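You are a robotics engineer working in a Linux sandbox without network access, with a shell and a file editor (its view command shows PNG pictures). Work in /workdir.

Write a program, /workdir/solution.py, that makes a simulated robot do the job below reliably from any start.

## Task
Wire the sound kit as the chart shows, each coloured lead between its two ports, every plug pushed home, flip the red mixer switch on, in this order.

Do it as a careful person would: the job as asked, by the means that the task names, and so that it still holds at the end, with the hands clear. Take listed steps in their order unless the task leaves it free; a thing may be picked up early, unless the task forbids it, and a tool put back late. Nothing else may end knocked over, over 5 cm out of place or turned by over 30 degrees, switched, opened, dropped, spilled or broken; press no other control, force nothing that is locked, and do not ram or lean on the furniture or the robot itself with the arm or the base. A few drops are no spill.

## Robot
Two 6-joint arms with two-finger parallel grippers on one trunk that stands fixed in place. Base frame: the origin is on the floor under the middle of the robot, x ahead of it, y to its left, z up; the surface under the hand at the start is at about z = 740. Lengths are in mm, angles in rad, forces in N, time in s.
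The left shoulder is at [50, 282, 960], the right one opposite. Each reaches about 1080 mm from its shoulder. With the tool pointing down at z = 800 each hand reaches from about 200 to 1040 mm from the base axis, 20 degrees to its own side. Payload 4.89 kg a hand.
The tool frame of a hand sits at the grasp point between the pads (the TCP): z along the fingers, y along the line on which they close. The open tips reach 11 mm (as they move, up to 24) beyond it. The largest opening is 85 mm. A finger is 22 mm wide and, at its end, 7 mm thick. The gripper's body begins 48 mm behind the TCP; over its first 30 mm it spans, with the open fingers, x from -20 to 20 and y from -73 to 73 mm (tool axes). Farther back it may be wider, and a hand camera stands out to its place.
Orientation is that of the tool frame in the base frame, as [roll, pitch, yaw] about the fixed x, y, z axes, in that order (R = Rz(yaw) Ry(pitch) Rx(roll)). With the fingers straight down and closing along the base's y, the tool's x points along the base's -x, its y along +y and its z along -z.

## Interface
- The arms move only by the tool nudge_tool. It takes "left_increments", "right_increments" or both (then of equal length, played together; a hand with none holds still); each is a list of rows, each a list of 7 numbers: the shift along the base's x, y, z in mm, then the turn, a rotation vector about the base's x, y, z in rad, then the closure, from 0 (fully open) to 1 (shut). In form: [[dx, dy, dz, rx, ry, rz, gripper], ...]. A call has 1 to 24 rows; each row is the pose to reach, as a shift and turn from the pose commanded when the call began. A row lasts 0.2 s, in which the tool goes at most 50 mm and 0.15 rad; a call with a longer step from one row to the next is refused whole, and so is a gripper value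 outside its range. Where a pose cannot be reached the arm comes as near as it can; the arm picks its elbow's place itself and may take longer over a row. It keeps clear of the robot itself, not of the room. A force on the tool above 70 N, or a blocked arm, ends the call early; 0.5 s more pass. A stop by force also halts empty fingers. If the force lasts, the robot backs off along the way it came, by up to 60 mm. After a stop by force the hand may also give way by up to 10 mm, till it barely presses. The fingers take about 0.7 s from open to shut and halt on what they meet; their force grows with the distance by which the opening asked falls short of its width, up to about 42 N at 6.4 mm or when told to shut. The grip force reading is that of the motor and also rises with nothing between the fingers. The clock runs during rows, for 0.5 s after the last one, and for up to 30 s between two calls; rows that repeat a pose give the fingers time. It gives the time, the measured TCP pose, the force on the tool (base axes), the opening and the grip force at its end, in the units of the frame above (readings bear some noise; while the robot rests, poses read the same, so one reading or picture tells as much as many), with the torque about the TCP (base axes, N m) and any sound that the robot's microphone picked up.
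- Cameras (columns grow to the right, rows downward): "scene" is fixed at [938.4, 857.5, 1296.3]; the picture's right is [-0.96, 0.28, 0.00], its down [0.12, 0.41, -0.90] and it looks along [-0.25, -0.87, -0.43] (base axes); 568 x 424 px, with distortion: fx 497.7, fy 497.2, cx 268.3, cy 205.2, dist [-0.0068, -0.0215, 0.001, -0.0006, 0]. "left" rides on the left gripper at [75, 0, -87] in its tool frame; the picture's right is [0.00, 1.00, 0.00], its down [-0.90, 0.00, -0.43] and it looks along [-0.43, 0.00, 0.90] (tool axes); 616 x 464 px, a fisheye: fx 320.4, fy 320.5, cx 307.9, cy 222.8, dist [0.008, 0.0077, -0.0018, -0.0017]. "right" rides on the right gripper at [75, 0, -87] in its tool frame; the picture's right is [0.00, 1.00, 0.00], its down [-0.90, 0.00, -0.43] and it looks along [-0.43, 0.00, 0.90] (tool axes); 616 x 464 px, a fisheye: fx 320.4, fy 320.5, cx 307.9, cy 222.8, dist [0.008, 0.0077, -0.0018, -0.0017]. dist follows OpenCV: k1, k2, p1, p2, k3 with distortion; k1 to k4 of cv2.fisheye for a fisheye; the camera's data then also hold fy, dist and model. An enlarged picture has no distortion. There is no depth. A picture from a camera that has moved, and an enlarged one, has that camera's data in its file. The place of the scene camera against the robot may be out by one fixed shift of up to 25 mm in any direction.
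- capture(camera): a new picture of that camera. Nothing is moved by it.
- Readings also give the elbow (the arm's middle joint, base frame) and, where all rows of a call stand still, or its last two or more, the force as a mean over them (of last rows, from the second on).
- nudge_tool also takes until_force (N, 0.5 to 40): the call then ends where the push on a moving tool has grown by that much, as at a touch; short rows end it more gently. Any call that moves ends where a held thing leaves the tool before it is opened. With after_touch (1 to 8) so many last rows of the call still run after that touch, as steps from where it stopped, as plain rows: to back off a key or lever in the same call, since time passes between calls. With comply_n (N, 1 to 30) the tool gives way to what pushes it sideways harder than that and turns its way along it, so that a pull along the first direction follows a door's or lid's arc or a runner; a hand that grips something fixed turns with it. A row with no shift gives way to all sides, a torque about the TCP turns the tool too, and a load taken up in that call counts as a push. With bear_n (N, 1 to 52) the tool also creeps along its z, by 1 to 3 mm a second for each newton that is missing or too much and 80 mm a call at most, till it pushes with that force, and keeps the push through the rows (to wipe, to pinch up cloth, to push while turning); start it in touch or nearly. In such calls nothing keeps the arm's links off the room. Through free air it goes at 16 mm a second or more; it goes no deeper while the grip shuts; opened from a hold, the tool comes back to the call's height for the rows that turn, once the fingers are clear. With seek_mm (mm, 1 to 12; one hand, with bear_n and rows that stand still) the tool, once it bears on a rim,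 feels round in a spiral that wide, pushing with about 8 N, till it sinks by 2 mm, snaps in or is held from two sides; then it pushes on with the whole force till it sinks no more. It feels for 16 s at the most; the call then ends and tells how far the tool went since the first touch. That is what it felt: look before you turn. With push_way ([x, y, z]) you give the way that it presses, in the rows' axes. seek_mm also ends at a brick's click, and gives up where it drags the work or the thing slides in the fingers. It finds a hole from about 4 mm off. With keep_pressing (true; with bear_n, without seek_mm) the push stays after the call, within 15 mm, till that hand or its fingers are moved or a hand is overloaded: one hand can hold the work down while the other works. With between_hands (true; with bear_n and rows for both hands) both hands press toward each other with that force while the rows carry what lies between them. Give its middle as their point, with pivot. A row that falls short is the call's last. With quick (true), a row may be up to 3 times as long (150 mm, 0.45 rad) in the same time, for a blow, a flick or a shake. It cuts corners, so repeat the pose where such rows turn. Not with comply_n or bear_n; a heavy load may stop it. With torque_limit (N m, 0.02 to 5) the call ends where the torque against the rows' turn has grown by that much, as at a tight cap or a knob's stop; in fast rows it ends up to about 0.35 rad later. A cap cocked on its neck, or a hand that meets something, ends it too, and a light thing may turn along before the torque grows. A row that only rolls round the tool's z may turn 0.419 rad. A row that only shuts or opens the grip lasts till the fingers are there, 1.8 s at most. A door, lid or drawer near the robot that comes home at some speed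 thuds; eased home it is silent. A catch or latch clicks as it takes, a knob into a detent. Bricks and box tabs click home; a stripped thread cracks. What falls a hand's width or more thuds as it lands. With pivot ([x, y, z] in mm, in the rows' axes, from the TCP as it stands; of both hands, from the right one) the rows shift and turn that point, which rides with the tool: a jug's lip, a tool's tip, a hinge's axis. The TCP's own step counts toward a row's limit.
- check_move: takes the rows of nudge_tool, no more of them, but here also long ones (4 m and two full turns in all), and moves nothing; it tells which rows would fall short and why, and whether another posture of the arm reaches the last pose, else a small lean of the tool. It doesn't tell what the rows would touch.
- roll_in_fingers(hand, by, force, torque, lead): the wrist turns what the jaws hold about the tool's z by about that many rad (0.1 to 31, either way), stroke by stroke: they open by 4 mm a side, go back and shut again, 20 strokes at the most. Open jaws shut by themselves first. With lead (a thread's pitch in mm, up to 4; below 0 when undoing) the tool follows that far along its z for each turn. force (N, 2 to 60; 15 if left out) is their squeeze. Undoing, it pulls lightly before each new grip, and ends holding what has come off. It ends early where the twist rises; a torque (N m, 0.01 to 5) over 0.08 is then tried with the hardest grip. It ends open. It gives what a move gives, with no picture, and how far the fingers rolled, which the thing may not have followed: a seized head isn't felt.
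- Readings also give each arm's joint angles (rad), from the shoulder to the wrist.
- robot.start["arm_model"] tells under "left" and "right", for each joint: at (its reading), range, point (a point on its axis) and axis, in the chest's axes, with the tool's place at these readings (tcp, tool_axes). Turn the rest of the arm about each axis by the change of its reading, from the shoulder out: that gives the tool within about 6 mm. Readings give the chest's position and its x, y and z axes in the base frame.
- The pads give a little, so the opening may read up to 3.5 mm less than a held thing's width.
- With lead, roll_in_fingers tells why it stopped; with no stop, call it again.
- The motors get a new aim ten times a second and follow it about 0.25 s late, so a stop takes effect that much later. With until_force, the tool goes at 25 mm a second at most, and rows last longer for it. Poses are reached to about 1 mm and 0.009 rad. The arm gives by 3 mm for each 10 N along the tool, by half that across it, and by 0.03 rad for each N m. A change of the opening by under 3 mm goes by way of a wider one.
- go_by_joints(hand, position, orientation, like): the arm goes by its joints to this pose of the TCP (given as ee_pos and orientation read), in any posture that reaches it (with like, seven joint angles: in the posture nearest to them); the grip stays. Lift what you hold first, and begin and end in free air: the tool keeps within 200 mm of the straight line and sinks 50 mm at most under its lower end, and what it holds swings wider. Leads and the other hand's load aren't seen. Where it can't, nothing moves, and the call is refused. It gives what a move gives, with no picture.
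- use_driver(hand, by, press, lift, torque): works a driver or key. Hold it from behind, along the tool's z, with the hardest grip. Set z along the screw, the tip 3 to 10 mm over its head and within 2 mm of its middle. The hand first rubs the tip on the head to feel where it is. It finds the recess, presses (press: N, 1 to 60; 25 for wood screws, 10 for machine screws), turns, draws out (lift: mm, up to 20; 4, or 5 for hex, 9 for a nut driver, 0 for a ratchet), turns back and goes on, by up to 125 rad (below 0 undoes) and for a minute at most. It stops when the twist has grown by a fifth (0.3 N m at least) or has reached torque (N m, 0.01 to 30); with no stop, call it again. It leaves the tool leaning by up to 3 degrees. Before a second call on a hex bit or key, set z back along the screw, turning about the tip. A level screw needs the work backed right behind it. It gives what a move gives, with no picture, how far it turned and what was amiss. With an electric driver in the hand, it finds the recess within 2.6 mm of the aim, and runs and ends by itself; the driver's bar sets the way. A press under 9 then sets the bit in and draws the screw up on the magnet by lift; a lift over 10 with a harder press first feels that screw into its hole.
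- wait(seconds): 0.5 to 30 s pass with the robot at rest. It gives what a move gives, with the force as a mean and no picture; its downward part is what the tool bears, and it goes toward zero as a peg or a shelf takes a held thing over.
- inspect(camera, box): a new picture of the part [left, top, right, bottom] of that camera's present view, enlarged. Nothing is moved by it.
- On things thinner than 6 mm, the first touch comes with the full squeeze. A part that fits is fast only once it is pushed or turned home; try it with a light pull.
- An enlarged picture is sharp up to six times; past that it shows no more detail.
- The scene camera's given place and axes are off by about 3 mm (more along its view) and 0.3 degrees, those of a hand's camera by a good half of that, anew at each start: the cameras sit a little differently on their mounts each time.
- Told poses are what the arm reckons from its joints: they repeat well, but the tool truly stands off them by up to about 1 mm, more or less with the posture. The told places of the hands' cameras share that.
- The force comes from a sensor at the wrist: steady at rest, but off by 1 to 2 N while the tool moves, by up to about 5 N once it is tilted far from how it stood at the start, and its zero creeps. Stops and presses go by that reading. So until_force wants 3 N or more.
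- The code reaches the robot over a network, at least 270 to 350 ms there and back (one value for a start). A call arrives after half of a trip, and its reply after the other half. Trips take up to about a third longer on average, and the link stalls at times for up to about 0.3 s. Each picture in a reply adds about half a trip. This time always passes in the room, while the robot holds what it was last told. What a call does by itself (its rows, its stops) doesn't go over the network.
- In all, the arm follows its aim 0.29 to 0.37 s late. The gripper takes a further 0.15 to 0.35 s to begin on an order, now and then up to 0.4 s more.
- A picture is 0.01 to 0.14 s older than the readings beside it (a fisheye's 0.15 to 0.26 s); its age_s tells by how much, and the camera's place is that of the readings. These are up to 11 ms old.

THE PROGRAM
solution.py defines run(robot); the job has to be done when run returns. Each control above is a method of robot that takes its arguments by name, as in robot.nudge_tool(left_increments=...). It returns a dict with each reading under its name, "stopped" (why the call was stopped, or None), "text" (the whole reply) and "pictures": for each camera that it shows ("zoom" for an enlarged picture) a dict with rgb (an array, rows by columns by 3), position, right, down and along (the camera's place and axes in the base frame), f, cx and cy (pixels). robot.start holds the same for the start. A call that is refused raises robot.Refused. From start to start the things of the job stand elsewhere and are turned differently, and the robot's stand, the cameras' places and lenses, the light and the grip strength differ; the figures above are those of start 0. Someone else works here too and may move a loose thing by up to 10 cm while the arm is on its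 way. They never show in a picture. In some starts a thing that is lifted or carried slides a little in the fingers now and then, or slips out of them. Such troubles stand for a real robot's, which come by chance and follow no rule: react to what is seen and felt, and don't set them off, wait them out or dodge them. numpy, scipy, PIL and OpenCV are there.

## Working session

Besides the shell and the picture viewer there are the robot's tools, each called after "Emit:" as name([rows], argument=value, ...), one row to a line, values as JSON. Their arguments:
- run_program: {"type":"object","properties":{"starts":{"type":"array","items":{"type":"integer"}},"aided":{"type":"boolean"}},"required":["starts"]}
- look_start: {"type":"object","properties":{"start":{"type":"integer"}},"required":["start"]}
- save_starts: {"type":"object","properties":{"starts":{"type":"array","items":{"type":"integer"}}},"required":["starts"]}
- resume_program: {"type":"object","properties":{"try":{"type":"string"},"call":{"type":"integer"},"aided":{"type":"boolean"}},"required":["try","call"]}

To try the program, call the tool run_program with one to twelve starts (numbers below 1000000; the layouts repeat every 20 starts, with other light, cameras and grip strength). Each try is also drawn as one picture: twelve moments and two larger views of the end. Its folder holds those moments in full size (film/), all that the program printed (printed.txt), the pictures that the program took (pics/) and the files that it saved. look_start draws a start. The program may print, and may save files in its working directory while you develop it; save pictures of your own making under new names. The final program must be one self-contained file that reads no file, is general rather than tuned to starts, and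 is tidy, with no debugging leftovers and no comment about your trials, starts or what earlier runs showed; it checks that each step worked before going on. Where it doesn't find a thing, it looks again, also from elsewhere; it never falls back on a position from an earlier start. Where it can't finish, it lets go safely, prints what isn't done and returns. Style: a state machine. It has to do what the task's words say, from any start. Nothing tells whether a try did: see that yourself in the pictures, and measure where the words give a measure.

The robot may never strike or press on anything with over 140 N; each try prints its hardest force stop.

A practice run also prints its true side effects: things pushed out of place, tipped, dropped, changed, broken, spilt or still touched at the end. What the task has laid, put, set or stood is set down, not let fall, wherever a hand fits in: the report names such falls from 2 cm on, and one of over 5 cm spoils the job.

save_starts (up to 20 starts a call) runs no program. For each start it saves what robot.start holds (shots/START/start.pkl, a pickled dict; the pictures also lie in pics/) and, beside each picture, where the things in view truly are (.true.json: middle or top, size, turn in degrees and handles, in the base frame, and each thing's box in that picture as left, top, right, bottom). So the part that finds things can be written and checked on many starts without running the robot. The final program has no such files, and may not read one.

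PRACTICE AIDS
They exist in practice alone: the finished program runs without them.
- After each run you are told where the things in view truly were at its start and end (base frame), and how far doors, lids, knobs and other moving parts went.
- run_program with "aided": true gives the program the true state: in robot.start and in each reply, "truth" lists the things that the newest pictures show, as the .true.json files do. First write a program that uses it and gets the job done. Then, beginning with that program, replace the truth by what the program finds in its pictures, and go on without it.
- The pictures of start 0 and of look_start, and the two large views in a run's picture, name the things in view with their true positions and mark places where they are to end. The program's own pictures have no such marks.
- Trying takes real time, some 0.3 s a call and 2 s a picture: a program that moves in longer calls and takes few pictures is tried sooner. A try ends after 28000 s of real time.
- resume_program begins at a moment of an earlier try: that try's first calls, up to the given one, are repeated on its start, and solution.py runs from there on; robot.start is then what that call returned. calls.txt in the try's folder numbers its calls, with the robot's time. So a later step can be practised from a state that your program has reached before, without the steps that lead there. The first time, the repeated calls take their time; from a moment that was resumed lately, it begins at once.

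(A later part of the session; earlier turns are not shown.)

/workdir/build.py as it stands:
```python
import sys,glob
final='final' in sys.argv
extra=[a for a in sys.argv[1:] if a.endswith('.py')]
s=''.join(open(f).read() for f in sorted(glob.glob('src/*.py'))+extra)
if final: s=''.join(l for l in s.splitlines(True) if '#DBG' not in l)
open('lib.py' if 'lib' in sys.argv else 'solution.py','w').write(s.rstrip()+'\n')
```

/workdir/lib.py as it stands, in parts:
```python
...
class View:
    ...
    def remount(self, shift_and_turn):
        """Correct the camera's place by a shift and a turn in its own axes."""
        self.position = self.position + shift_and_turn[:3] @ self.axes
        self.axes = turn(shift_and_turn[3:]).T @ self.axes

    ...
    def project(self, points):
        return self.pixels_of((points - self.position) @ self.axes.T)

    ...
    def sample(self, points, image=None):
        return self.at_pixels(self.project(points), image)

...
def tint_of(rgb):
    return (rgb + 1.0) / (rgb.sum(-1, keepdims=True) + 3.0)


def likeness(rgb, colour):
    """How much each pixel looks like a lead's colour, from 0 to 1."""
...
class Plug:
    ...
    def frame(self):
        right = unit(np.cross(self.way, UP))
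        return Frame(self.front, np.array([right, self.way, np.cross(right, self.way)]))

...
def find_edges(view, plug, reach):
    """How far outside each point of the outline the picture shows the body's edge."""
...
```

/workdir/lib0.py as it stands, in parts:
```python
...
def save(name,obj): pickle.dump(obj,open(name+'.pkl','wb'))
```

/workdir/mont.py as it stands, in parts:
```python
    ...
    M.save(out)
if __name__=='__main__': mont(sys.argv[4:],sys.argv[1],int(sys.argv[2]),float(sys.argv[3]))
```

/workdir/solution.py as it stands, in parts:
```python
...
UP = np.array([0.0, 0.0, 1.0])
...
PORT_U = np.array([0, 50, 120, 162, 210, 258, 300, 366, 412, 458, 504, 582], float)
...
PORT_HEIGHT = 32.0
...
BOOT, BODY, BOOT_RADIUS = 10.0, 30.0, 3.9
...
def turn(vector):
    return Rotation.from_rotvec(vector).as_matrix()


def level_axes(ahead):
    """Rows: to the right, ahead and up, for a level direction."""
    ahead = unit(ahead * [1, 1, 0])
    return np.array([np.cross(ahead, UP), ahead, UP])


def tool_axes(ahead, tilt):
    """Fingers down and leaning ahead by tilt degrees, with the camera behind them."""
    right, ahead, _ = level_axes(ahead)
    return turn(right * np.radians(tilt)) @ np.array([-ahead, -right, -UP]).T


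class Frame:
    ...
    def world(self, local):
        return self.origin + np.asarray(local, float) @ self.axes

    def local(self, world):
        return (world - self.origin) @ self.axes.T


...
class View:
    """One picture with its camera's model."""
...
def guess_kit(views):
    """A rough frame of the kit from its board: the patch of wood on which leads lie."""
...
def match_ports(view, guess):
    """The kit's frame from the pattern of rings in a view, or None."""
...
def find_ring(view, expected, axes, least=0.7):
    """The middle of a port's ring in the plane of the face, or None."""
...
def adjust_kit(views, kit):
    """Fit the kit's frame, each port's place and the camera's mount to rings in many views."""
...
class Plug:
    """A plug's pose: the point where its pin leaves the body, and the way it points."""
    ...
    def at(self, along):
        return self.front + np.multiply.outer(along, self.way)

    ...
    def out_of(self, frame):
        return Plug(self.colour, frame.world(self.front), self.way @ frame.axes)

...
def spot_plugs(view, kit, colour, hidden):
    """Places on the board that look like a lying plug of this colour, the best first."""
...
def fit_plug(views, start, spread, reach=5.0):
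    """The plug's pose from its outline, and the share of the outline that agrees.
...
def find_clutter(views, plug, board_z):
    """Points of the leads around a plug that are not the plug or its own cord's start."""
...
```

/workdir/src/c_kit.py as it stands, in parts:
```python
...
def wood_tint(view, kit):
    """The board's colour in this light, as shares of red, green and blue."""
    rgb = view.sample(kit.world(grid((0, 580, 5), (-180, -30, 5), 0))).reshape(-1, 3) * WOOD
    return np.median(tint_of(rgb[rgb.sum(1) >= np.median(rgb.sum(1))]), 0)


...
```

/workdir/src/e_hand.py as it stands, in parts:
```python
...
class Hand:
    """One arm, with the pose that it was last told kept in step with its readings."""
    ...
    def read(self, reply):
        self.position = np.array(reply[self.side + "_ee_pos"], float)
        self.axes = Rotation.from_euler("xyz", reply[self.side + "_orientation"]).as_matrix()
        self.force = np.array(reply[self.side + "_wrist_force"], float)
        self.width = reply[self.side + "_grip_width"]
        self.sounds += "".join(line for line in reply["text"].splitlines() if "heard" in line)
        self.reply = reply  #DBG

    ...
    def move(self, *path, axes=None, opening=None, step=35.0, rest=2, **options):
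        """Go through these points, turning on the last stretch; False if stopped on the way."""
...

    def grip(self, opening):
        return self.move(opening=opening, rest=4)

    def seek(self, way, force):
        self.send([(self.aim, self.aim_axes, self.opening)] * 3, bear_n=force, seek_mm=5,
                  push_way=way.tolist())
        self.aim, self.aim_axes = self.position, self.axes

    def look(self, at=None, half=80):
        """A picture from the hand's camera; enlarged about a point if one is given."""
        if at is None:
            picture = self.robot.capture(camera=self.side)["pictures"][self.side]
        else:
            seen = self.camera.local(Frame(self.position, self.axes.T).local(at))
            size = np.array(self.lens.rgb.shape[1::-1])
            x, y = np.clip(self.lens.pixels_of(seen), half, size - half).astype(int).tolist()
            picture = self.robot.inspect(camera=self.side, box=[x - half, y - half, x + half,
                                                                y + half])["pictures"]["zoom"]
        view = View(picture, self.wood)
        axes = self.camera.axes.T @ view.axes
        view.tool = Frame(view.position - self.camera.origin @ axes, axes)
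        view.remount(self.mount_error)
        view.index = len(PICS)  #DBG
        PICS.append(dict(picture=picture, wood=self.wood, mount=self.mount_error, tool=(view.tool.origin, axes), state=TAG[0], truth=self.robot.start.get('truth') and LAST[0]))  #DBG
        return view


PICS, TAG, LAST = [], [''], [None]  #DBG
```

View /workdir/tmp/m.png

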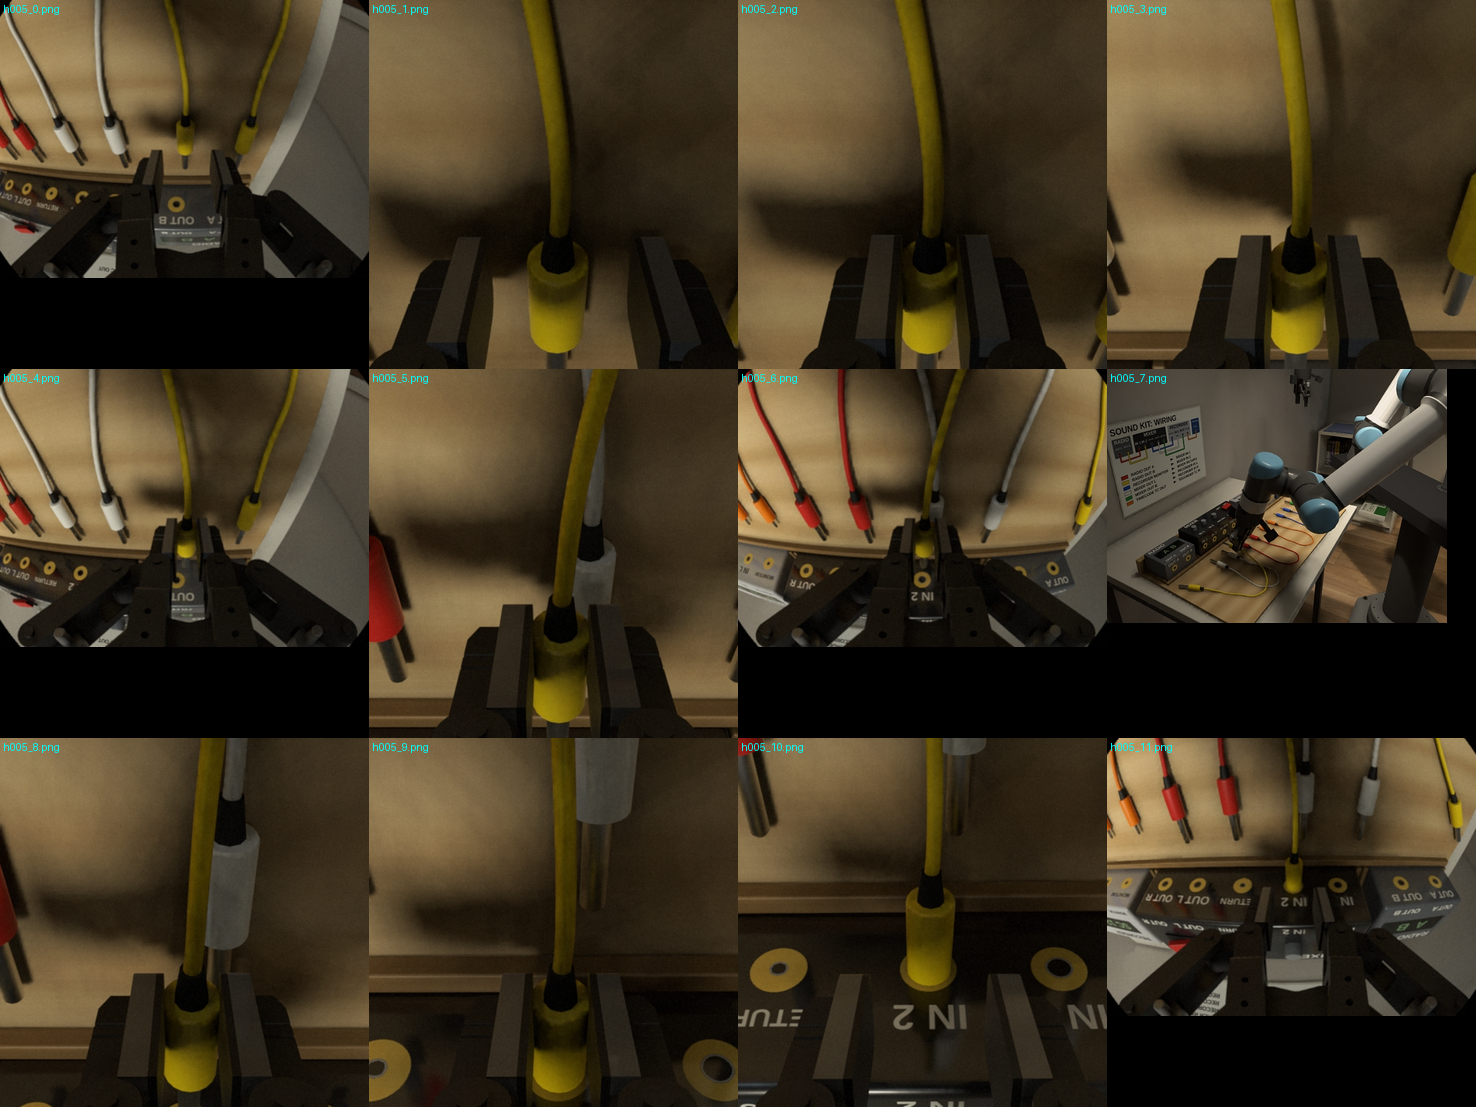

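```bash
cd /workdir && python3 - <<'E'
s=open('src/e_hand.py').read()
s=s.replace('''            picture = self.robot.capture(camera=self.side)["pictures"][self.side]
''','''            reply = self.robot.capture(camera=self.side)
''').replace('''            picture = self.robot.inspect(camera=self.side, box=[x - half, y - half, x + half,
                                                                y + half])["pictures"]["zoom"]
''','''            reply = self.robot.inspect(camera=self.side,
                                       box=[x - half, y - half, x + half, y + half])
        picture = reply["pictures"][self.side if at is None else "zoom"]
''').replace("truth=self.robot.start.get('truth') and LAST[0]))  #DBG","truth=reply.get('truth')))  #DBG")
s=s.replace("PICS, TAG, LAST = [], [''], [None]  #DBG","PICS, TAG = [], ['']  #DBG")
s=s.replace('''    def grip(self''','''    def tool(self):
        return Frame(self.position, self.axes.T)

    def grip(self''').replace("self.camera.local(Frame(self.position, self.axes.T).local(at))","self.camera.local(self.tool().local(at))")
open('src/e_hand.py','w').write(s)
E
cat > src/f_job.py <<'E'
# ---------------------------------------------------------------- the job

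TILT = 20.0                     # lean of the fingers, which keeps the gripper off the devices
GRIP_BACK, GRIP_HEIGHT = 26.0, 27.5
CARRY_HEIGHT, SAFE_HEIGHT = 47.0, 135.0
ORDER = ["orange", "white", "yellow", "red", "blue", "green"]


def report(job, what, plug, view, share):  #DBG
    k = job.kit; w = k.axes @ plug.way  #DBG
    line = f'  {what} #{view.index} {plug.colour} {k.local(plug.front).round(1)} yaw {np.degrees(np.arctan2(w[0], w[1])):.1f} pitch {np.degrees(np.arcsin(w[2])):.1f} share {share:.2f}'  #DBG
    ts = [t for t in PICS[view.index]['truth'] or [] if t['name'] == plug.colour + ' plug']  #DBG
    if ts:  #DBG
        c = plug.at((plug.pin - 40) / 2); t = min(ts, key=lambda t: np.linalg.norm(t['centre'] - c))  #DBG
        line += f" | err {(k.axes @ (c - t['centre'])).round(1)} tilt {t.get('tilt')}"  #DBG
    print(line)  #DBG


class Job:
    """The state machine: each state does one step, checks it and gives the next state."""

    def __init__(self, robot):
        self.robot, self.hand = robot, Hand(robot, "left")
        self.kit = self.ports = self.wiring = None
        self.home, self.tries = {}, collections.Counter()
        self.port = self.plug = self.held = None

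    def run(self):
        state = self.find_kit
        while state:
            TAG[0] = state.__name__; print(f'{self.hand.reply["clock"]:.0f}', TAG[0], self.port, len(PICS))  #DBG
            state = state()

    def facing(self, yaw=0.0, tilt=TILT):
        return tool_axes(turn(UP * np.radians(yaw)) @ self.kit.axes[1], tilt)

    def height(self, point):
        return point[2] - self.kit.origin[2]

    def above(self, point, height):
        return np.array([*point[:2], self.kit.origin[2] + height])

    def travel(self, to, axes, opening=None, height=SAFE_HEIGHT):
        """Take the empty hand somewhere, over the top of everything."""
        hand = self.hand
        if self.height(hand.aim) < height - 5:
            hand.move(self.above(hand.aim, height), rest=0)
        arrived = hand.move(self.above(to, max(height, self.height(to))), axes=axes,
                            opening=opening, rest=3 if self.height(to) >= height else 0)
        return arrived and (self.height(to) >= height or hand.move(to, rest=3))

    def find_kit(self):
        hand = self.hand
        Hand(self.robot, "right").move(np.array([330.0, -480.0, 1120.0]))
        self.kit = guess_kit([View(p) for p in self.robot.start["pictures"].values()])
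        self.travel(self.kit.world([291, -130, 200]), self.facing(), 85)
        view = hand.look()
        self.kit = match_ports(view, self.kit)
        hand.wood = wood_tint(view, self.kit)
        views = [view]
        for u, n, z, yaw, tilt in [(25, -90, 130, 25, 20), (140, -100, 130, -30, 25),
                                   (250, -70, 130, 0, 45), (330, -110, 130, 0, 0),
                                   (430, -90, 130, 35, 20), (545, -90, 130, -30, 20)]:
            self.travel(self.kit.world([u + 72 * np.tan(np.radians(yaw)), n, z]),
                        self.facing(yaw, tilt), height=z)
            views.append(hand.look(self.kit.world([u, 0, PORT_HEIGHT]), 130))
        hand.mount_error, self.kit, self.ports = adjust_kit(views, self.kit)
        return self.read_chart

    def read_chart(self):
        self.travel(self.kit.world([290, -100, 300]), self.facing(0, 65))
        self.wiring = read_chart(self.hand.look(self.kit.world([290, 230, 130]), 170), self.kit)
        return self.choose

    def survey(self, colour, u):
        self.travel(self.kit.world([np.clip(u, 60, 540), -110, 170]), self.facing(0, 5), 85)
        plugs = spot_plugs(self.hand.look(), self.kit, colour, self.home.values())
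        return plugs

    def choose(self):
        for colour in ORDER:
            ports = [p for p, c in enumerate(self.wiring) if c == colour and p not in self.home]
            if ports:
                break
        else:
            return None
        self.tries[colour] += 1
        if self.tries[colour] > 3:
            return None
        guess = dict(yellow=15, white=127, red=239, orange=351, blue=463, green=575)[colour]
        plugs = self.survey(colour, guess)[:len(ports)]
        plugs.sort(key=lambda plug: self.kit.local(plug.front)[0])
        side = -1 if np.mean(PORT_U[ports]) > np.mean([self.kit.local(p.front)[0] for p in plugs]) else 0
        self.plug, self.port = plugs[side], ports[side]
        return self.find_plug

    def grasp_pose(self, plug):
        point = plug.at(-GRIP_BACK)
        return self.above(point, max(GRIP_HEIGHT, self.height(point) + 17)), tool_axes(plug.way, TILT)

    def find_plug(self):
        hand, plug = self.hand, self.plug
        point, axes = self.grasp_pose(plug)
        right, ahead, _ = level_axes(plug.way)
        views = []
        for side, forth, up in [(-40, -5, 75), (40, 25, 75), (0, 0, 55)]:
            self.travel(point + side * right + forth * ahead + up * UP, axes, 85, height=102 if views else SAFE_HEIGHT)
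            views.append(hand.look(plug.at(-BODY / 2), 110))
        self.plug, share = fit_plug(views, plug, [5, 5, 4, 0.2, 0.15])
        report(self, 'lying', self.plug, views[-1], share)  #DBG
        clutter = find_clutter(views, self.plug, self.kit.origin[2])
        print('  clutter', len(clutter))
        return self.grasp if share > 0.4 else self.choose

    def grasp(self):
        hand, plug = self.hand, self.plug
        point, axes = self.grasp_pose(plug)
        hand.move(point + 45 * UP, axes=axes, opening=2 * plug.radius + 13, rest=3)
        down = hand.move(point + 8 * UP, point, step=5, until_force=8)
        hand.grip(0)
        print('  grasp', down, hand.width, hand.force.round(1), (hand.position - point).round(1))  #DBG
        if abs(hand.width - 2 * plug.radius) > 1.2:
            hand.grip(2 * plug.radius + 13)
            return self.choose
        held = plug.into(hand.tool())
        self.held = Plug(plug.colour, held.front * [1, 0, 1], held.way * [1, 0, 1])
        return self.carry

    def pose_for(self, front):
        """The tool's pose that puts the held plug's front there, pointing into the kit."""
        axes = self.facing(0, np.degrees(np.arcsin(self.held.way[2])))
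        return front - axes @ self.held.front, axes

    def carry(self):
        hand, kit = self.hand, self.kit
        port, into = self.ports[self.port], kit.axes[1]
        hand.move(hand.aim + UP * (CARRY_HEIGHT - self.height(self.plug.front)), step=15, rest=0)
        point, axes = self.pose_for(self.above(port - 62 * into, CARRY_HEIGHT))
        hand.move(point, axes=axes, step=20, rest=0)
        hand.move(point + (PORT_HEIGHT - CARRY_HEIGHT) * UP, step=15, rest=3)
        print('  carried', hand.width, hand.force.round(1))  #DBG
        if hand.width < 2 * self.plug.radius - 3:
            return self.choose
        return self.insert

    def insert(self):
        hand, kit = self.hand, self.kit
        port, into = self.ports[self.port], kit.axes[1]
        view = hand.look(self.held.out_of(hand.tool()).at(0), 85)
        plug, share = fit_plug([view], self.held.out_of(view.tool), [0.3, 3, 1.5, 0.01, 0.12], 3)
        report(self, 'held', plug, view, share)  #DBG
        print('  slid', (plug.into(view.tool).at(-20) - self.held.at(-20)).round(1), (plug.into(view.tool).way - self.held.way).round(3))  #DBG
        self.held = plug.into(view.tool)
        ring = find_ring(view, port, kit.axes, 0.5)
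        print('  ring', None if ring is None else (kit.axes @ (ring - port)).round(1))  #DBG
        if ring is not None:
            port = ring
        point, axes = self.pose_for(port)
        hand.sounds = ""
        hand.move(point - (plug.pin + 5) * into, axes=axes, step=15, rest=3)
        ok = hand.move(point - (plug.pin - 8) * into, step=1.0, until_force=7, rest=0)
        print('  entry', ok, (kit.axes @ (hand.position - point)).round(1), (kit.axes @ hand.force).round(1))  #DBG
        if (hand.position - point) @ into < 1.5 - plug.pin:
            hand.seek(into, 15)
            print('  seek', (kit.axes @ (hand.position - point)).round(1), (kit.axes @ hand.force).round(1), hand.reply['stopped'])  #DBG
        else:
            ok = hand.move(hand.aim + into * ((point - hand.aim) @ into + 6), step=2, rest=3)
            print('  push', ok, (kit.axes @ (hand.position - point)).round(1), (kit.axes @ hand.force).round(1))  #DBG
        print('  sounds', hand.sounds)  #DBG
        hand.move(hand.aim + into * ((hand.position - hand.aim) @ into + 1), rest=1)
        hand.grip(2 * plug.radius + 10)
        hand.move(hand.aim + 45 * UP - 10 * into, step=15, rest=3)
        view = hand.look(port - 15 * into, 70)
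        plug, share = fit_plug([view], Plug(plug.colour, port, into), [1, 3, 0.3, 0.02, 0.02], 4)
        report(self, 'home', plug, view, share)  #DBG
        self.home[self.port] = plug
        return self.choose


def run(robot):
    try:  #DBG
        Job(robot).run()
    finally:  #DBG
        pickle.dump(PICS, open('out.pkl', 'wb'))  #DBG
E
python3 build.py && python3 -c "import ast;ast.parse(open('solution.py').read())"
```

```text
(no output)
```

Emit:
run_program(starts=[0], aided=true)

```text
start 0: the program ran to its end; ended at 582 s after 300 calls; force stops 0; side effects: none; picture: runs/009_start0/film.png
truly, at the start (base frame, mm): red lead middle [701.0, 147.0, 752.0]; red plug middle [796.0, 80.0, 756.0], turned -138.0 degrees; red plug middle [757.0, 45.0, 756.0], turned -138.0 degrees; yellow lead middle [867.0, 297.0, 752.0]; yellow plug middle [962.0, 229.0, 756.0], turned -138.0 degrees; yellow plug middle [924.0, 195.0, 756.0], turned -138.0 degrees; blue lead middle [534.0, -2.0, 752.0]; blue plug middle [624.0, -64.0, 755.0], turned -138.0 degrees; blue plug middle [585.0, -99.0, 755.0], turned -138.0 degrees; white lead middle [784.0, 222.0, 752.0]; white plug middle [879.0, 155.0, 756.0], turned -138.0 degrees; white plug middle [841.0, 120.0, 756.0], turned -138.0 degrees; green lead middle [451.0, -78.0, 752.0]; green plug middle [546.0, -145.0, 756.0], turned -138.0 degrees; green plug middle [507.0, -179.0, 756.0], turned -138.0 degrees; orange lead middle [617.0, 72.0, 752.0]
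truly, at the end (base frame, mm): red lead middle [880.0, 216.0, 767.0]; red plug middle [999.0, 173.0, 781.0], turned -138.0 degrees; red plug middle [909.0, 93.0, 781.0], turned -138.0 degrees; yellow lead middle [846.0, 186.0, 765.0]; yellow plug middle [961.0, 140.0, 781.0], turned -138.0 degrees; yellow plug middle [878.0, 65.0, 781.0], turned -138.0 degrees; blue lead middle [711.0, 63.0, 766.0]; blue plug middle [837.0, 39.0, 781.0], turned -138.0 degrees; blue plug middle [718.0, -62.0, 781.0], turned -139.0 degrees; white lead middle [688.0, 37.0, 769.0]; white plug middle [806.0, 1.0, 781.0], turned -138.0 degrees; white plug middle [689.0, -99.0, 781.0], turned -138.0 degrees; green lead middle [451.0, -78.0, 752.0]; green plug middle [546.0, -145.0, 756.0], turned -138.0 degrees; green plug middle [507.0, -180.0, 756.0], turned -138.0 degrees; orange lead middle [518.0, -106.0, 767.0]
7] tilt 88
  slid [ 0.4 -0.5 -0.3] [ 0.003 -0.01   0.01 ]
  ring [ 0.  -0.   0.8]
  entry True [  0.2 -22.4   0.3] [-1.3 -0.4  1.1]
  push True [-0.1  2.6 -0.2] [  3.4 -12.1   2.8]
  sounds heard: snap
  home #55 red [119.5   1.3  33.1] yaw 0.3 pitch 0.4 share 1.00 | err [ 1.5 -1.   0.3] tilt 89
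432 choose 2 56
   spot blue [490. -61.   6.] 0.0 0.94
   spot blue [437. -61.   6.] 0.0 0.91
   spot blue [546.  10.   6.] 270.0 0.39
438 find_plug 4 57
  lying #59 blue [436.6 -63.6   6.9] yaw -0.4 pitch 1.7 share 0.88 | err [ 1.6 -0.8 -0.2] tilt 90
  clutter 2358
450 grasp 4 60
  grasp True 12.1 [ 0.1 -0.1  1. ] [ 0.6 -0.3 -0.3]
459 carry 4 60
  carried 12.1 [-0.5  0.6  1.2]
466 insert 4 60
  held #60 blue [210.9 -61.5  32.1] yaw 0.2 pitch 0.2 share 0.71 | err [ 2.5 -0.4 -0.6] tilt 89
  slid [-0.4 -0.4  0.4] [ 0.001 -0.009  0.003]
  ring [ 0.3 -0.   1. ]
  entry True [-0.6 -7.3 -0.1] [-1.2 -4.   1.2]
  push True [-0.6  2.5  0. ] [  0.4 -11.4   2.8]
  sounds heard: snap
  home #61 blue [210.    1.4  33.2] yaw 0.0 pitch 0.6 share 0.96 | err [ 2.3 -1.1  0.4] tilt 89
482 choose 4 62
   spot blue [490. -75.   6.] 70.0 0.89
   spot blue [546.  10.   6.] 270.0 0.46
487 find_plug 7 63
  lying #65 blue [487.6 -72.7   6.3] yaw 65.5 pitch 2.7 share 0.90 | err [ 2.3 -0.1 -1. ] tilt 90
  clutter 1922
501 grasp 7 66
  grasp True 11.5 [-1.7 -0.9  1.8] [0.1 0.5 0.9]
510 carry 7 66
  carried 12.1 [ 0.7 -0.2  1.2]
516 insert 7 66
  held #66 blue [366.9 -60.8  30.5] yaw 0.4 pitch -0.1 share 0.54 | err [ 1.9  2.4 -2.2] tilt 88
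  slid [-1.1 -0.1  1.5] [ 0.001 -0.009  0.005]
  ring [-0.1 -0.   0.9]
  entry True [-0.6 -5.9 -1.1] [-0.7 -0.7 -0.4]
  push True [-0.6  1.7 -1. ] [ -0.5 -14.9   0.3]
  sounds 
  home #67 blue [365.5  -2.4  33.2] yaw 0.3 pitch 1.1 share 0.96 | err [ 1.7 -0.7  0.2] tilt 90
533 choose 7 68
   spot green [549. -61.   7.] 0.0 0.75
   spot green [601. -61.   7.] 0.0 0.64
537 find_plug 6 69
  lying #71 green [548.9 -63.6   7.9] yaw 0.8 pitch 1.4 share 0.26 | err [ 1.6 -1.1  0. ] tilt 90
  clutter 2744
549 choose 6 72
   spot green [550. -63.   7.] 0.0 0.76
   spot green [601. -63.   7.] 0.0 0.67
554 find_plug 6 73
  lying #75 green [548.9 -63.3   7.3] yaw 0.6 pitch 1.7 share 0.36 | err [ 1.7 -0.7 -0.6] tilt 90
  clutter 2772
566 choose 6 76
   spot green [550. -63.   7.] 0.0 0.74
   spot green [601. -61.   7.] 0.0 0.74
570 find_plug 6 77
  lying #79 green [548.9 -63.4   7.4] yaw 0.6 pitch 1.7 share 0.33 | err [ 1.6 -0.9 -0.5] tilt 90
  clutter 2725
582 choose 6 80
```

```bash
cd /workdir && ls runs | tail -3 && grep -v "spot" runs/009_start0/printed.txt | head -150
```

```text
008_start7
008_start8
009_start0
0 find_kit None 0
  adjust 25 0.25 [-2.6255e+00  9.2610e-01  3.0039e+00 -3.8000e-03  4.0000e-03  2.9000e-03]
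30 read_chart None 7
  chart Counter({('red', 'yellow', 'red', 'yellow', 'blue', 'white', 'green', 'blue', 'white', 'green', 'orange', 'orange'): 32})
35 choose None 8
40 find_plug 11 9
  lying #11 orange [376.8 -63.6   6.4] yaw 0.2 pitch 2.3 share 0.71
  clutter 1315
52 grasp 11 12
  grasp True 12.1 [-0.7 -0.5  0.5] [ 0.2 -0.3 -0.3]
60 carry 11 12
  carried 12.1 [-0.6 -0.2  0.8]
67 insert 11 12
  held #12 orange [582.8 -62.8  32.4] yaw 0.1 pitch -0.8 share 0.38
  slid [ 0.1 -0.5 -1.3] [ 0.005 -0.005  0.014]
  ring [-0.4 -0.  -0.1]
  entry False [-0.3 -6.8  0.8] [ 0.2 -0.1  1.9]
  push True [-0.2  1.1  0.8] [ -1.1 -16.2   5.7]
  sounds heard: snap
  home #13 orange [581.6   0.9  31.8] yaw -0.0 pitch -0.0 share 0.46
83 choose 11 14
88 find_plug 10 15
  lying #17 orange [323.7 -66.8   6.2] yaw -60.0 pitch 2.1 share 0.85
  clutter 1303
101 grasp 10 18
  grasp True 12.1 [1.2 0.2 0.1] [-0.1  0.1  0.1]
110 carry 10 18
  carried 12.1 [-0.6 -0.6  0.7]
116 insert 10 18
  held #18 orange [504.2 -62.8  32.6] yaw -0.0 pitch -0.9 share 0.38
  slid [ 0.1 -0.4 -0.9] [0.005 0.003 0.017]
  ring [-0.   0.   0.2]
  entry True [-0.3 -6.8  0.5] [-1.  -3.4  1.7]
  push True [-0.1  1.8  0.1] [ -0.2 -15.8   4.4]
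  sounds heard: snap
  home #19 orange [504.1   0.7  32.2] yaw -0.2 pitch 0.6 share 0.39
132 choose 10 20
138 find_plug 8 21
  lying #23 white [152.7 -63.9   7.8] yaw 0.0 pitch 1.9 share 0.81 | err [ 2.1 -0.7 -0.1] tilt 90
  clutter 979
150 grasp 8 24
  grasp True 14.0 [-0.9 -0.6  1.3] [ 0.1 -0.2  0.1]
158 carry 8 24
  carried 14.0 [0.1 0.5 1.3]
165 insert 8 24
  held #24 white [412.1 -57.3  29.9] yaw 0.4 pitch 1.3 share 0.42 | err [ 1.6  3.5 -2.9] tilt 88
  slid [-3.5  0.   4. ] [-0.005 -0.006 -0.016]
  ring [ 0.2 -0.   0.4]
  entry True [  0.2 -22.1  -0.5] [-0.6 -0.2  0.4]
  push True [-0.5  2.3 -2.2] [ -1.4 -12.7  -1.4]
  sounds 
  LAG [-0.2  1.2 -2.2] clock: 180.4
left_ee_pos: [673.9, -84.5, 801.9]
left_orientation: [-3.141, 0.291, 2.302]
left_wrist_force: [-1.2, 0.2, 0.7]
left_mean force: [-1.03, 0.09, 0.83]
left_torque: [0.02, -0.13, 0.02]
left_g
  home #25 white [411.9  -2.7  32.7] yaw -0.2 pitch 1.1 share 0.62 | err [ 2.  -1.3 -0.1] tilt 89
183 choose 8 26
188 find_plug 5 27
  lying #29 white [124.5 -80.8   7.4] yaw -67.9 pitch 0.2 share 0.50 | err [ 1.1  0.2 -0.3] tilt 88
  clutter 171
202 grasp 5 30
  grasp True 14.0 [2.  0.1 0.7] [ 0.  -0.   0.5]
211 carry 5 30
  carried 13.7 [-0.1  0.8  1.2]
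217 insert 5 30
  held #30 white [257.7 -60.4  31.5] yaw 0.1 pitch 1.2 share 0.17 | err [ 0.9  1.2 -1.3] tilt 89
  slid [-1.4 -0.2  1.6] [-0.004 -0.002 -0.012]
  ring [-0.3 -0.   0.2]
  entry True [ -0.3 -21.9   0.3] [-0.2 -0.4  2. ]
  push True [ 0.3  3.6 -0.5] [  0.6 -10.7   1.2]
  sounds heard: snap
  home #31 white [258.2   1.8  32.6] yaw -0.2 pitch 1.0 share 0.62 | err [ 1.4  0.3 -0.2] tilt 89
234 choose 5 32
239 find_plug 3 33
  lying #35 yellow [ 40.9 -63.7   7.6] yaw -0.2 pitch 2.2 share 0.90 | err [ 2.1 -0.  -0.2] tilt 90
  clutter 1524
251 grasp 3 36
  grasp True 14.0 [0.1 0.5 1.2] [-0.   0.1  0.1]
259 carry 3 36
  carried 14.0 [ 0.1 -0.2  0.5]
265 insert 3 36
  held #36 yellow [162.9 -62.2  32.9] yaw 0.3 pitch -1.1 share 0.29 | err [ 1.6 -0.3  0.3] tilt 88
  slid [-0.3 -0.4 -1. ] [ 0.005 -0.006  0.014]
  ring [ 0.4 -0.   0.5]
  entry True [ -0.2 -22.2   0.7] [-0.7 -2.1  3.5]
  push True [-0.5  1.7 -0.1] [ -1.2 -13.4   4. ]
  sounds heard: snap
  home #37 yellow [162.    0.6  32.6] yaw -0.2 pitch 0.6 share 0.54 | err [ 1.5 -1.2 -0.1] tilt 90
283 choose 3 38
287 find_plug 1 39
  lying #41 yellow [-13.3 -63.7   7.7] yaw -34.7 pitch 2.1 share 0.93 | err [ 1.9 -0.6 -0.1] tilt 90
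  clutter 22910
300 grasp 1 42
  grasp True 14.0 [ 0.4 -0.4  0.7] [-0.   0.   0.3]
309 carry 1 42
  carried 14.0 [-0.4  0.1  0.8]
315 insert 1 42
  held #42 yellow [ 50.3 -62.6  32. ] yaw -0.4 pitch -0.9 share 0.33 | err [ 1.7 -0.9  0.4] tilt 88
  slid [-0.  -0.2 -0.6] [0.005 0.004 0.016]
  ring [-0.   0.   0.4]
  entry True [  0.1 -22.1   0.4] [ 1.1 -1.1  2.3]
  push True [-0.9  1.6  0.4] [  2.3 -14.1   3.3]
  sounds heard: snap
  home #43 yellow [49.5  1.7 33.2] yaw -0.2 pitch 1.9 share 0.54 | err [ 1.6 -0.2  0.4] tilt 90
332 choose 1 44
337 find_plug 0 45
  lying #47 red [212.9 -63.4   7.6] yaw -0.3 pitch 2.2 share 0.96 | err [ 2.  -0.  -0.2] tilt 90
  clutter 1695
349 grasp 0 48
  grasp True 14.0 [-0.9  0.3  0.7] [-0.2  0.3  0.2]
358 carry 0 48
  carried 14.0 [0.1 0.1 0.8]
364 insert 0 48
  held #48 red [  0.2 -62.2  32.7] yaw -0.0 pitch -1.1 share 0.33 | err [ 1.2 -0.6  0.1] tilt 88
  slid [-0.  -0.3 -0.9] [ 0.007 -0.001  0.021]
  ring [-0.4  0.   1. ]
  entry True [  0.1 -22.4   0.1] [-0.7  0.1  1.2]
  push True [-0.4  1.8  0.1] [  2.  -15.3   1.6]
  sounds heard: snap
  home #49 red [-0.7  1.5 33.2] yaw -0.0 pitch 0.6 share 1.00 | err [ 1.  -0.6  0.5] tilt 90
382 choose 0 50
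387 find_plug 2 51
  lying #53 red [262.6 -72.4   7.8] yaw 59.8 pitch 2.4 share 0.86 | err [ 1.8 -0.5 -0.1] tilt 90
  clutter 1840
400 grasp 2 54
  grasp True 13.7 [-1.7  0.1  1.7] [-0.1 -0.4  0.3]
408 carry 2 54
  carried 14.0 [0.3 0.1 1. ]
414 insert 2 54
  held #54 red [120.7 -62.7  31.9] yaw 0.6 pitch -0.5 share 0.67 | err [ 1.9  0.1 -0.7] tilt 88
  slid [ 0.4 -0.5 -0.3] [ 0.003 -0.01   0.01 ]
  ring [ 0.  -0.   0.8]
  entry True [  0.2 -22.4   0.3] [-1.3 -0.4  1.1]
  push True [-0.1  2.6 -0.2] [  3.4 -12.1   2.8]
  sounds heard: snap
  home #55 red [119.5   1.3  33.1] yaw 0.3 pitch 0.4 share 1.00 | err [ 1.5 -1.   0.3] tilt 89
432 choose 2 56
438 find_plug 4 57
  lying #59 blue [436.6 -63.6   6.9] yaw -0.4 pitch 1.7 share 0.88 | err [ 1.6 -0.8 -0.2] tilt 90
  clutter 2358
450 grasp 4 60
  grasp True 12.1 [ 0.1 -0.1  1. ] [ 0.6 -0.3 -0.3]
459 carry 4 60
  carried 12.1 [-0.5  0.6  1.2]
466 insert 4 60
  held #60 blue [210.9 -61.5  32.1] yaw 0.2 pitch 0.2 share 0.71 | err [ 2.5 -0.4 -0.6] tilt 89
  slid [-0.4 -0.4  0.4] [ 0.001 -0.009  0.003]
```

View /workdir/runs/009_start0/film.png

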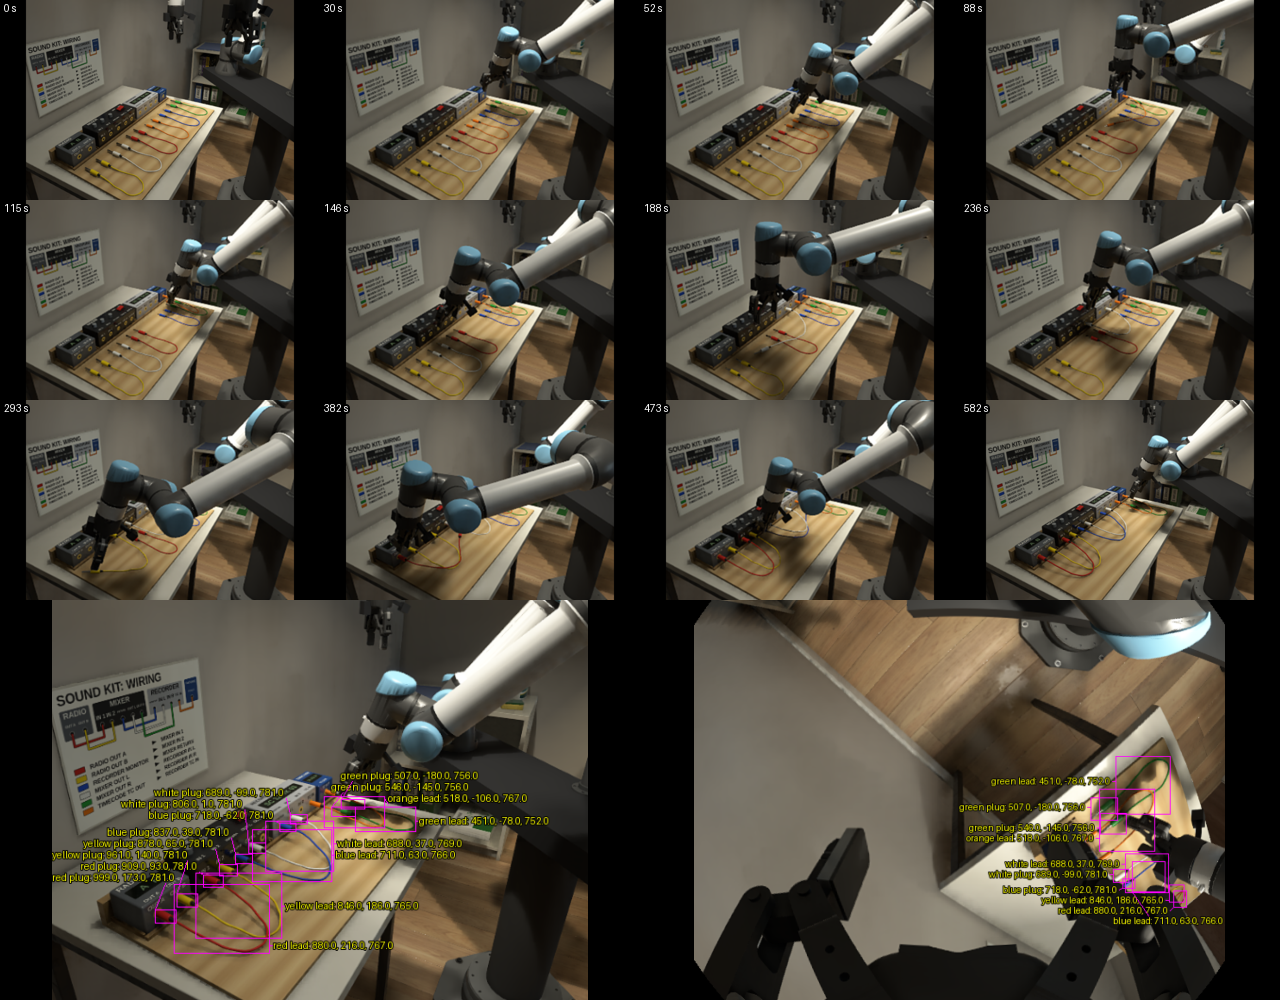

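```bash
cd /workdir
cat > dbg.py <<'E'
import sys; sys.path.insert(0,'/workdir')
from lib import *
from PIL import Image
np.set_printoptions(linewidth=200,suppress=True)
def load(run):
    P=pickle.load(open(f'/workdir/runs/{run}/out.pkl','rb'))
    return P
def vw(p):
    v=View(p['picture'],p['wood']); v.remount(p['mount']); v.tool=Frame(*p['tool']); return v
def img(p,gain=None):
    im=p['picture']['rgb'].astype(np.float32)
    if gain: im=255*(im/255)**gain
    return np.ascontiguousarray(im.clip(0,255).astype(np.uint8))
def dots(im,px,c,r=1):
    for x,y in px.reshape(-1,2):
        if abs(x)<5000 and abs(y)<5000: cv2.circle(im,(int(round(x*8)),int(round(y*8))),r*8,c,-1,cv2.LINE_AA,3)
def sheet(ims,out,cols=4,scale=0.6,labels=None):
    h=max(i.shape[0] for i in ims); w=max(i.shape[1] for i in ims)
    M=np.zeros((h*((len(ims)+cols-1)//cols),w*cols,3),np.uint8)
    for k,i in enumerate(ims):
        i=i.copy()
        if labels: cv2.putText(i,str(labels[k]),(4,22),0,0.7,(0,255,255),2)
        M[k//cols*h:k//cols*h+i.shape[0],k%cols*w:k%cols*w+i.shape[1]]=i
    Image.fromarray(cv2.resize(M,None,fx=scale,fy=scale,interpolation=cv2.INTER_AREA)).save(out)
if __name__=='__main__':
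    P=load(sys.argv[1]); idx=[int(a) for a in sys.argv[4:]]
    sheet([img(P[i],0.7) for i in idx],'/workdir/tmp/m.png',int(sys.argv[2]),float(sys.argv[3]),[f"{i} {P[i]['state']}" for i in idx])
E
python3 build.py lib; python3 dbg.py 009_start0 4 0.6 12 24 30 66 69 70 71 13 25 67 62 50
```

```text
(no output)
```

View /workdir/tmp/m.png

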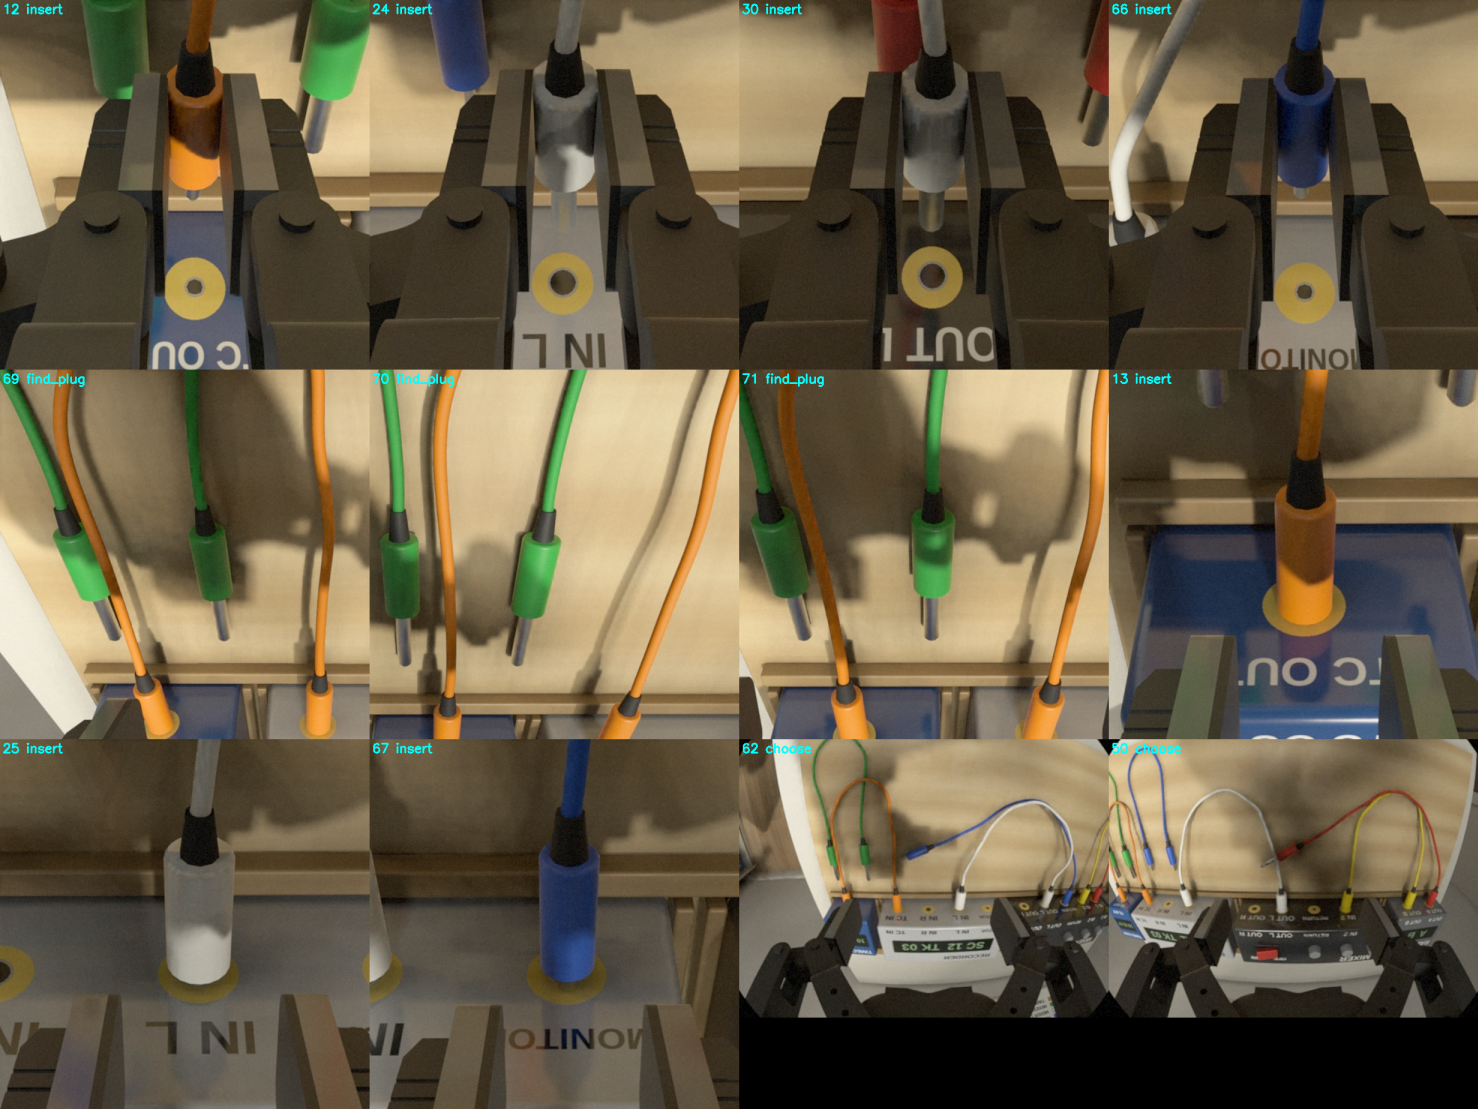

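```bash
cd /workdir && cat >> dbg.py <<'E'
def kit_of(P):
    import io,contextlib
    with contextlib.redirect_stdout(io.StringIO()):
        vs=[View(p['picture'],p['wood']) for p in P if p['state']=='find_kit']
        if 'kit' in P[-1] and P[-1]['kit'] is not None: return Frame(*P[-1]['kit'])
def show_fit(p,plug,reach=1.0,crop=130):
    v=vw(p); im=img(p,0.7); im=cv2.resize(im,None,fx=2,fy=2,interpolation=cv2.INTER_CUBIC)
    pts,found,edges,_=find_edges(v,plug,reach)
    f=lambda q: v.project(q)*2+0.5
    dots(im,f(plug.frame().world(pts)),(0,255,255),1)
    dots(im,f(edges[found]),(255,0,255),2); dots(im,f(edges[~found]),(255,0,0),1)
    x,y=f(plug.at(-12)).astype(int); c=crop*2
    im=np.pad(im,((c,c),(c,c),(0,0))); return np.ascontiguousarray(im[y:y+2*c,x:x+2*c])
E
cat > tmp/t6.py <<'E'
import sys; sys.path.insert(0,'.')
from dbg import *
P=load('009_start0')
yaw=np.radians(-138.15); kit=Frame([998.6,169.6,748.5],level_axes(np.array([-np.sin(yaw),np.cos(yaw),0])))
def pl(c,u,n,z,yw=0): return Plug(c,kit.world([u,n,z]),np.array([np.sin(np.radians(yw)),np.cos(np.radians(yw)),0])@kit.axes)
ims=[]
q,sh=fit_plug([vw(P[i]) for i in (69,70,71)],pl('green',549,-63,7),[5,5,4,.2,.15]); print(sh)
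for i in (69,70,71):
    ims.append(show_fit(P[i],q)); v=vw(P[i]); rgb=v.sample(q.at(np.linspace(-26,-4,6))+[0,0,6]); print(rgb.round(),tint_of(rgb).round(2),likeness(rgb,'green').round(2))
for i,c,u in [(12,'orange',582),(24,'white',412),(30,'white',258),(66,'blue',366),(36,'yellow',162)]:
    q,sh=fit_plug([vw(P[i])],pl(c,u,-62,32),[0.6,3,1.5,.01,.12],3); print(sh,kit.local(q.front).round(1)); ims.append(show_fit(P[i],q,crop=150))
sheet(ims,'tmp/m.png',4,0.65)
E
python3 tmp/t6.py
```

```text
0.2638888888888889
[[11. 40. 20.]
 [15. 43. 23.]
 [13. 42. 19.]
 [13. 38. 18.]
 [14. 44. 22.]
 [15. 55. 26.]] [[0.16 0.56 0.28]
 [0.19 0.52 0.28]
 [0.18 0.56 0.26]
 [0.19 0.55 0.26]
 [0.18 0.54 0.28]
 [0.16 0.57 0.27]] [1. 1. 1. 1. 1. 1.]
[[ 69. 171. 115.]
 [ 61. 166. 109.]
 [ 41. 128.  73.]
 [ 30. 103.  55.]
 [ 28.  98.  51.]
 [ 27.  88.  48.]] [[0.19 0.48 0.32]
 [0.18 0.49 0.32]
 [0.17 0.53 0.3 ]
 [0.16 0.55 0.29]
 [0.16 0.55 0.29]
 [0.17 0.54 0.29]] [1. 1. 1. 1. 1. 1.]
[[ 33. 107.  58.]
 [ 18.  67.  33.]
 [ 12.  45.  21.]
 [ 35. 127.  65.]
 [ 40. 142.  74.]
 [ 36. 138.  69.]] [[0.17 0.54 0.29]
 [0.16 0.56 0.28]
 [0.16 0.57 0.27]
 [0.16 0.56 0.29]
 [0.16 0.55 0.29]
 [0.15 0.57 0.28]] [1. 1. 1. 1. 1. 1.]
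0.375 [582.7 -63.2  32.4]
0.4166666666666667 [411.9 -55.3  28.6]
0.041666666666666664 [257.9 -61.   31.6]
0.5416666666666666 [366.8 -61.   30.4]
0.20833333333333334 [162.7 -62.2  32.7]
```

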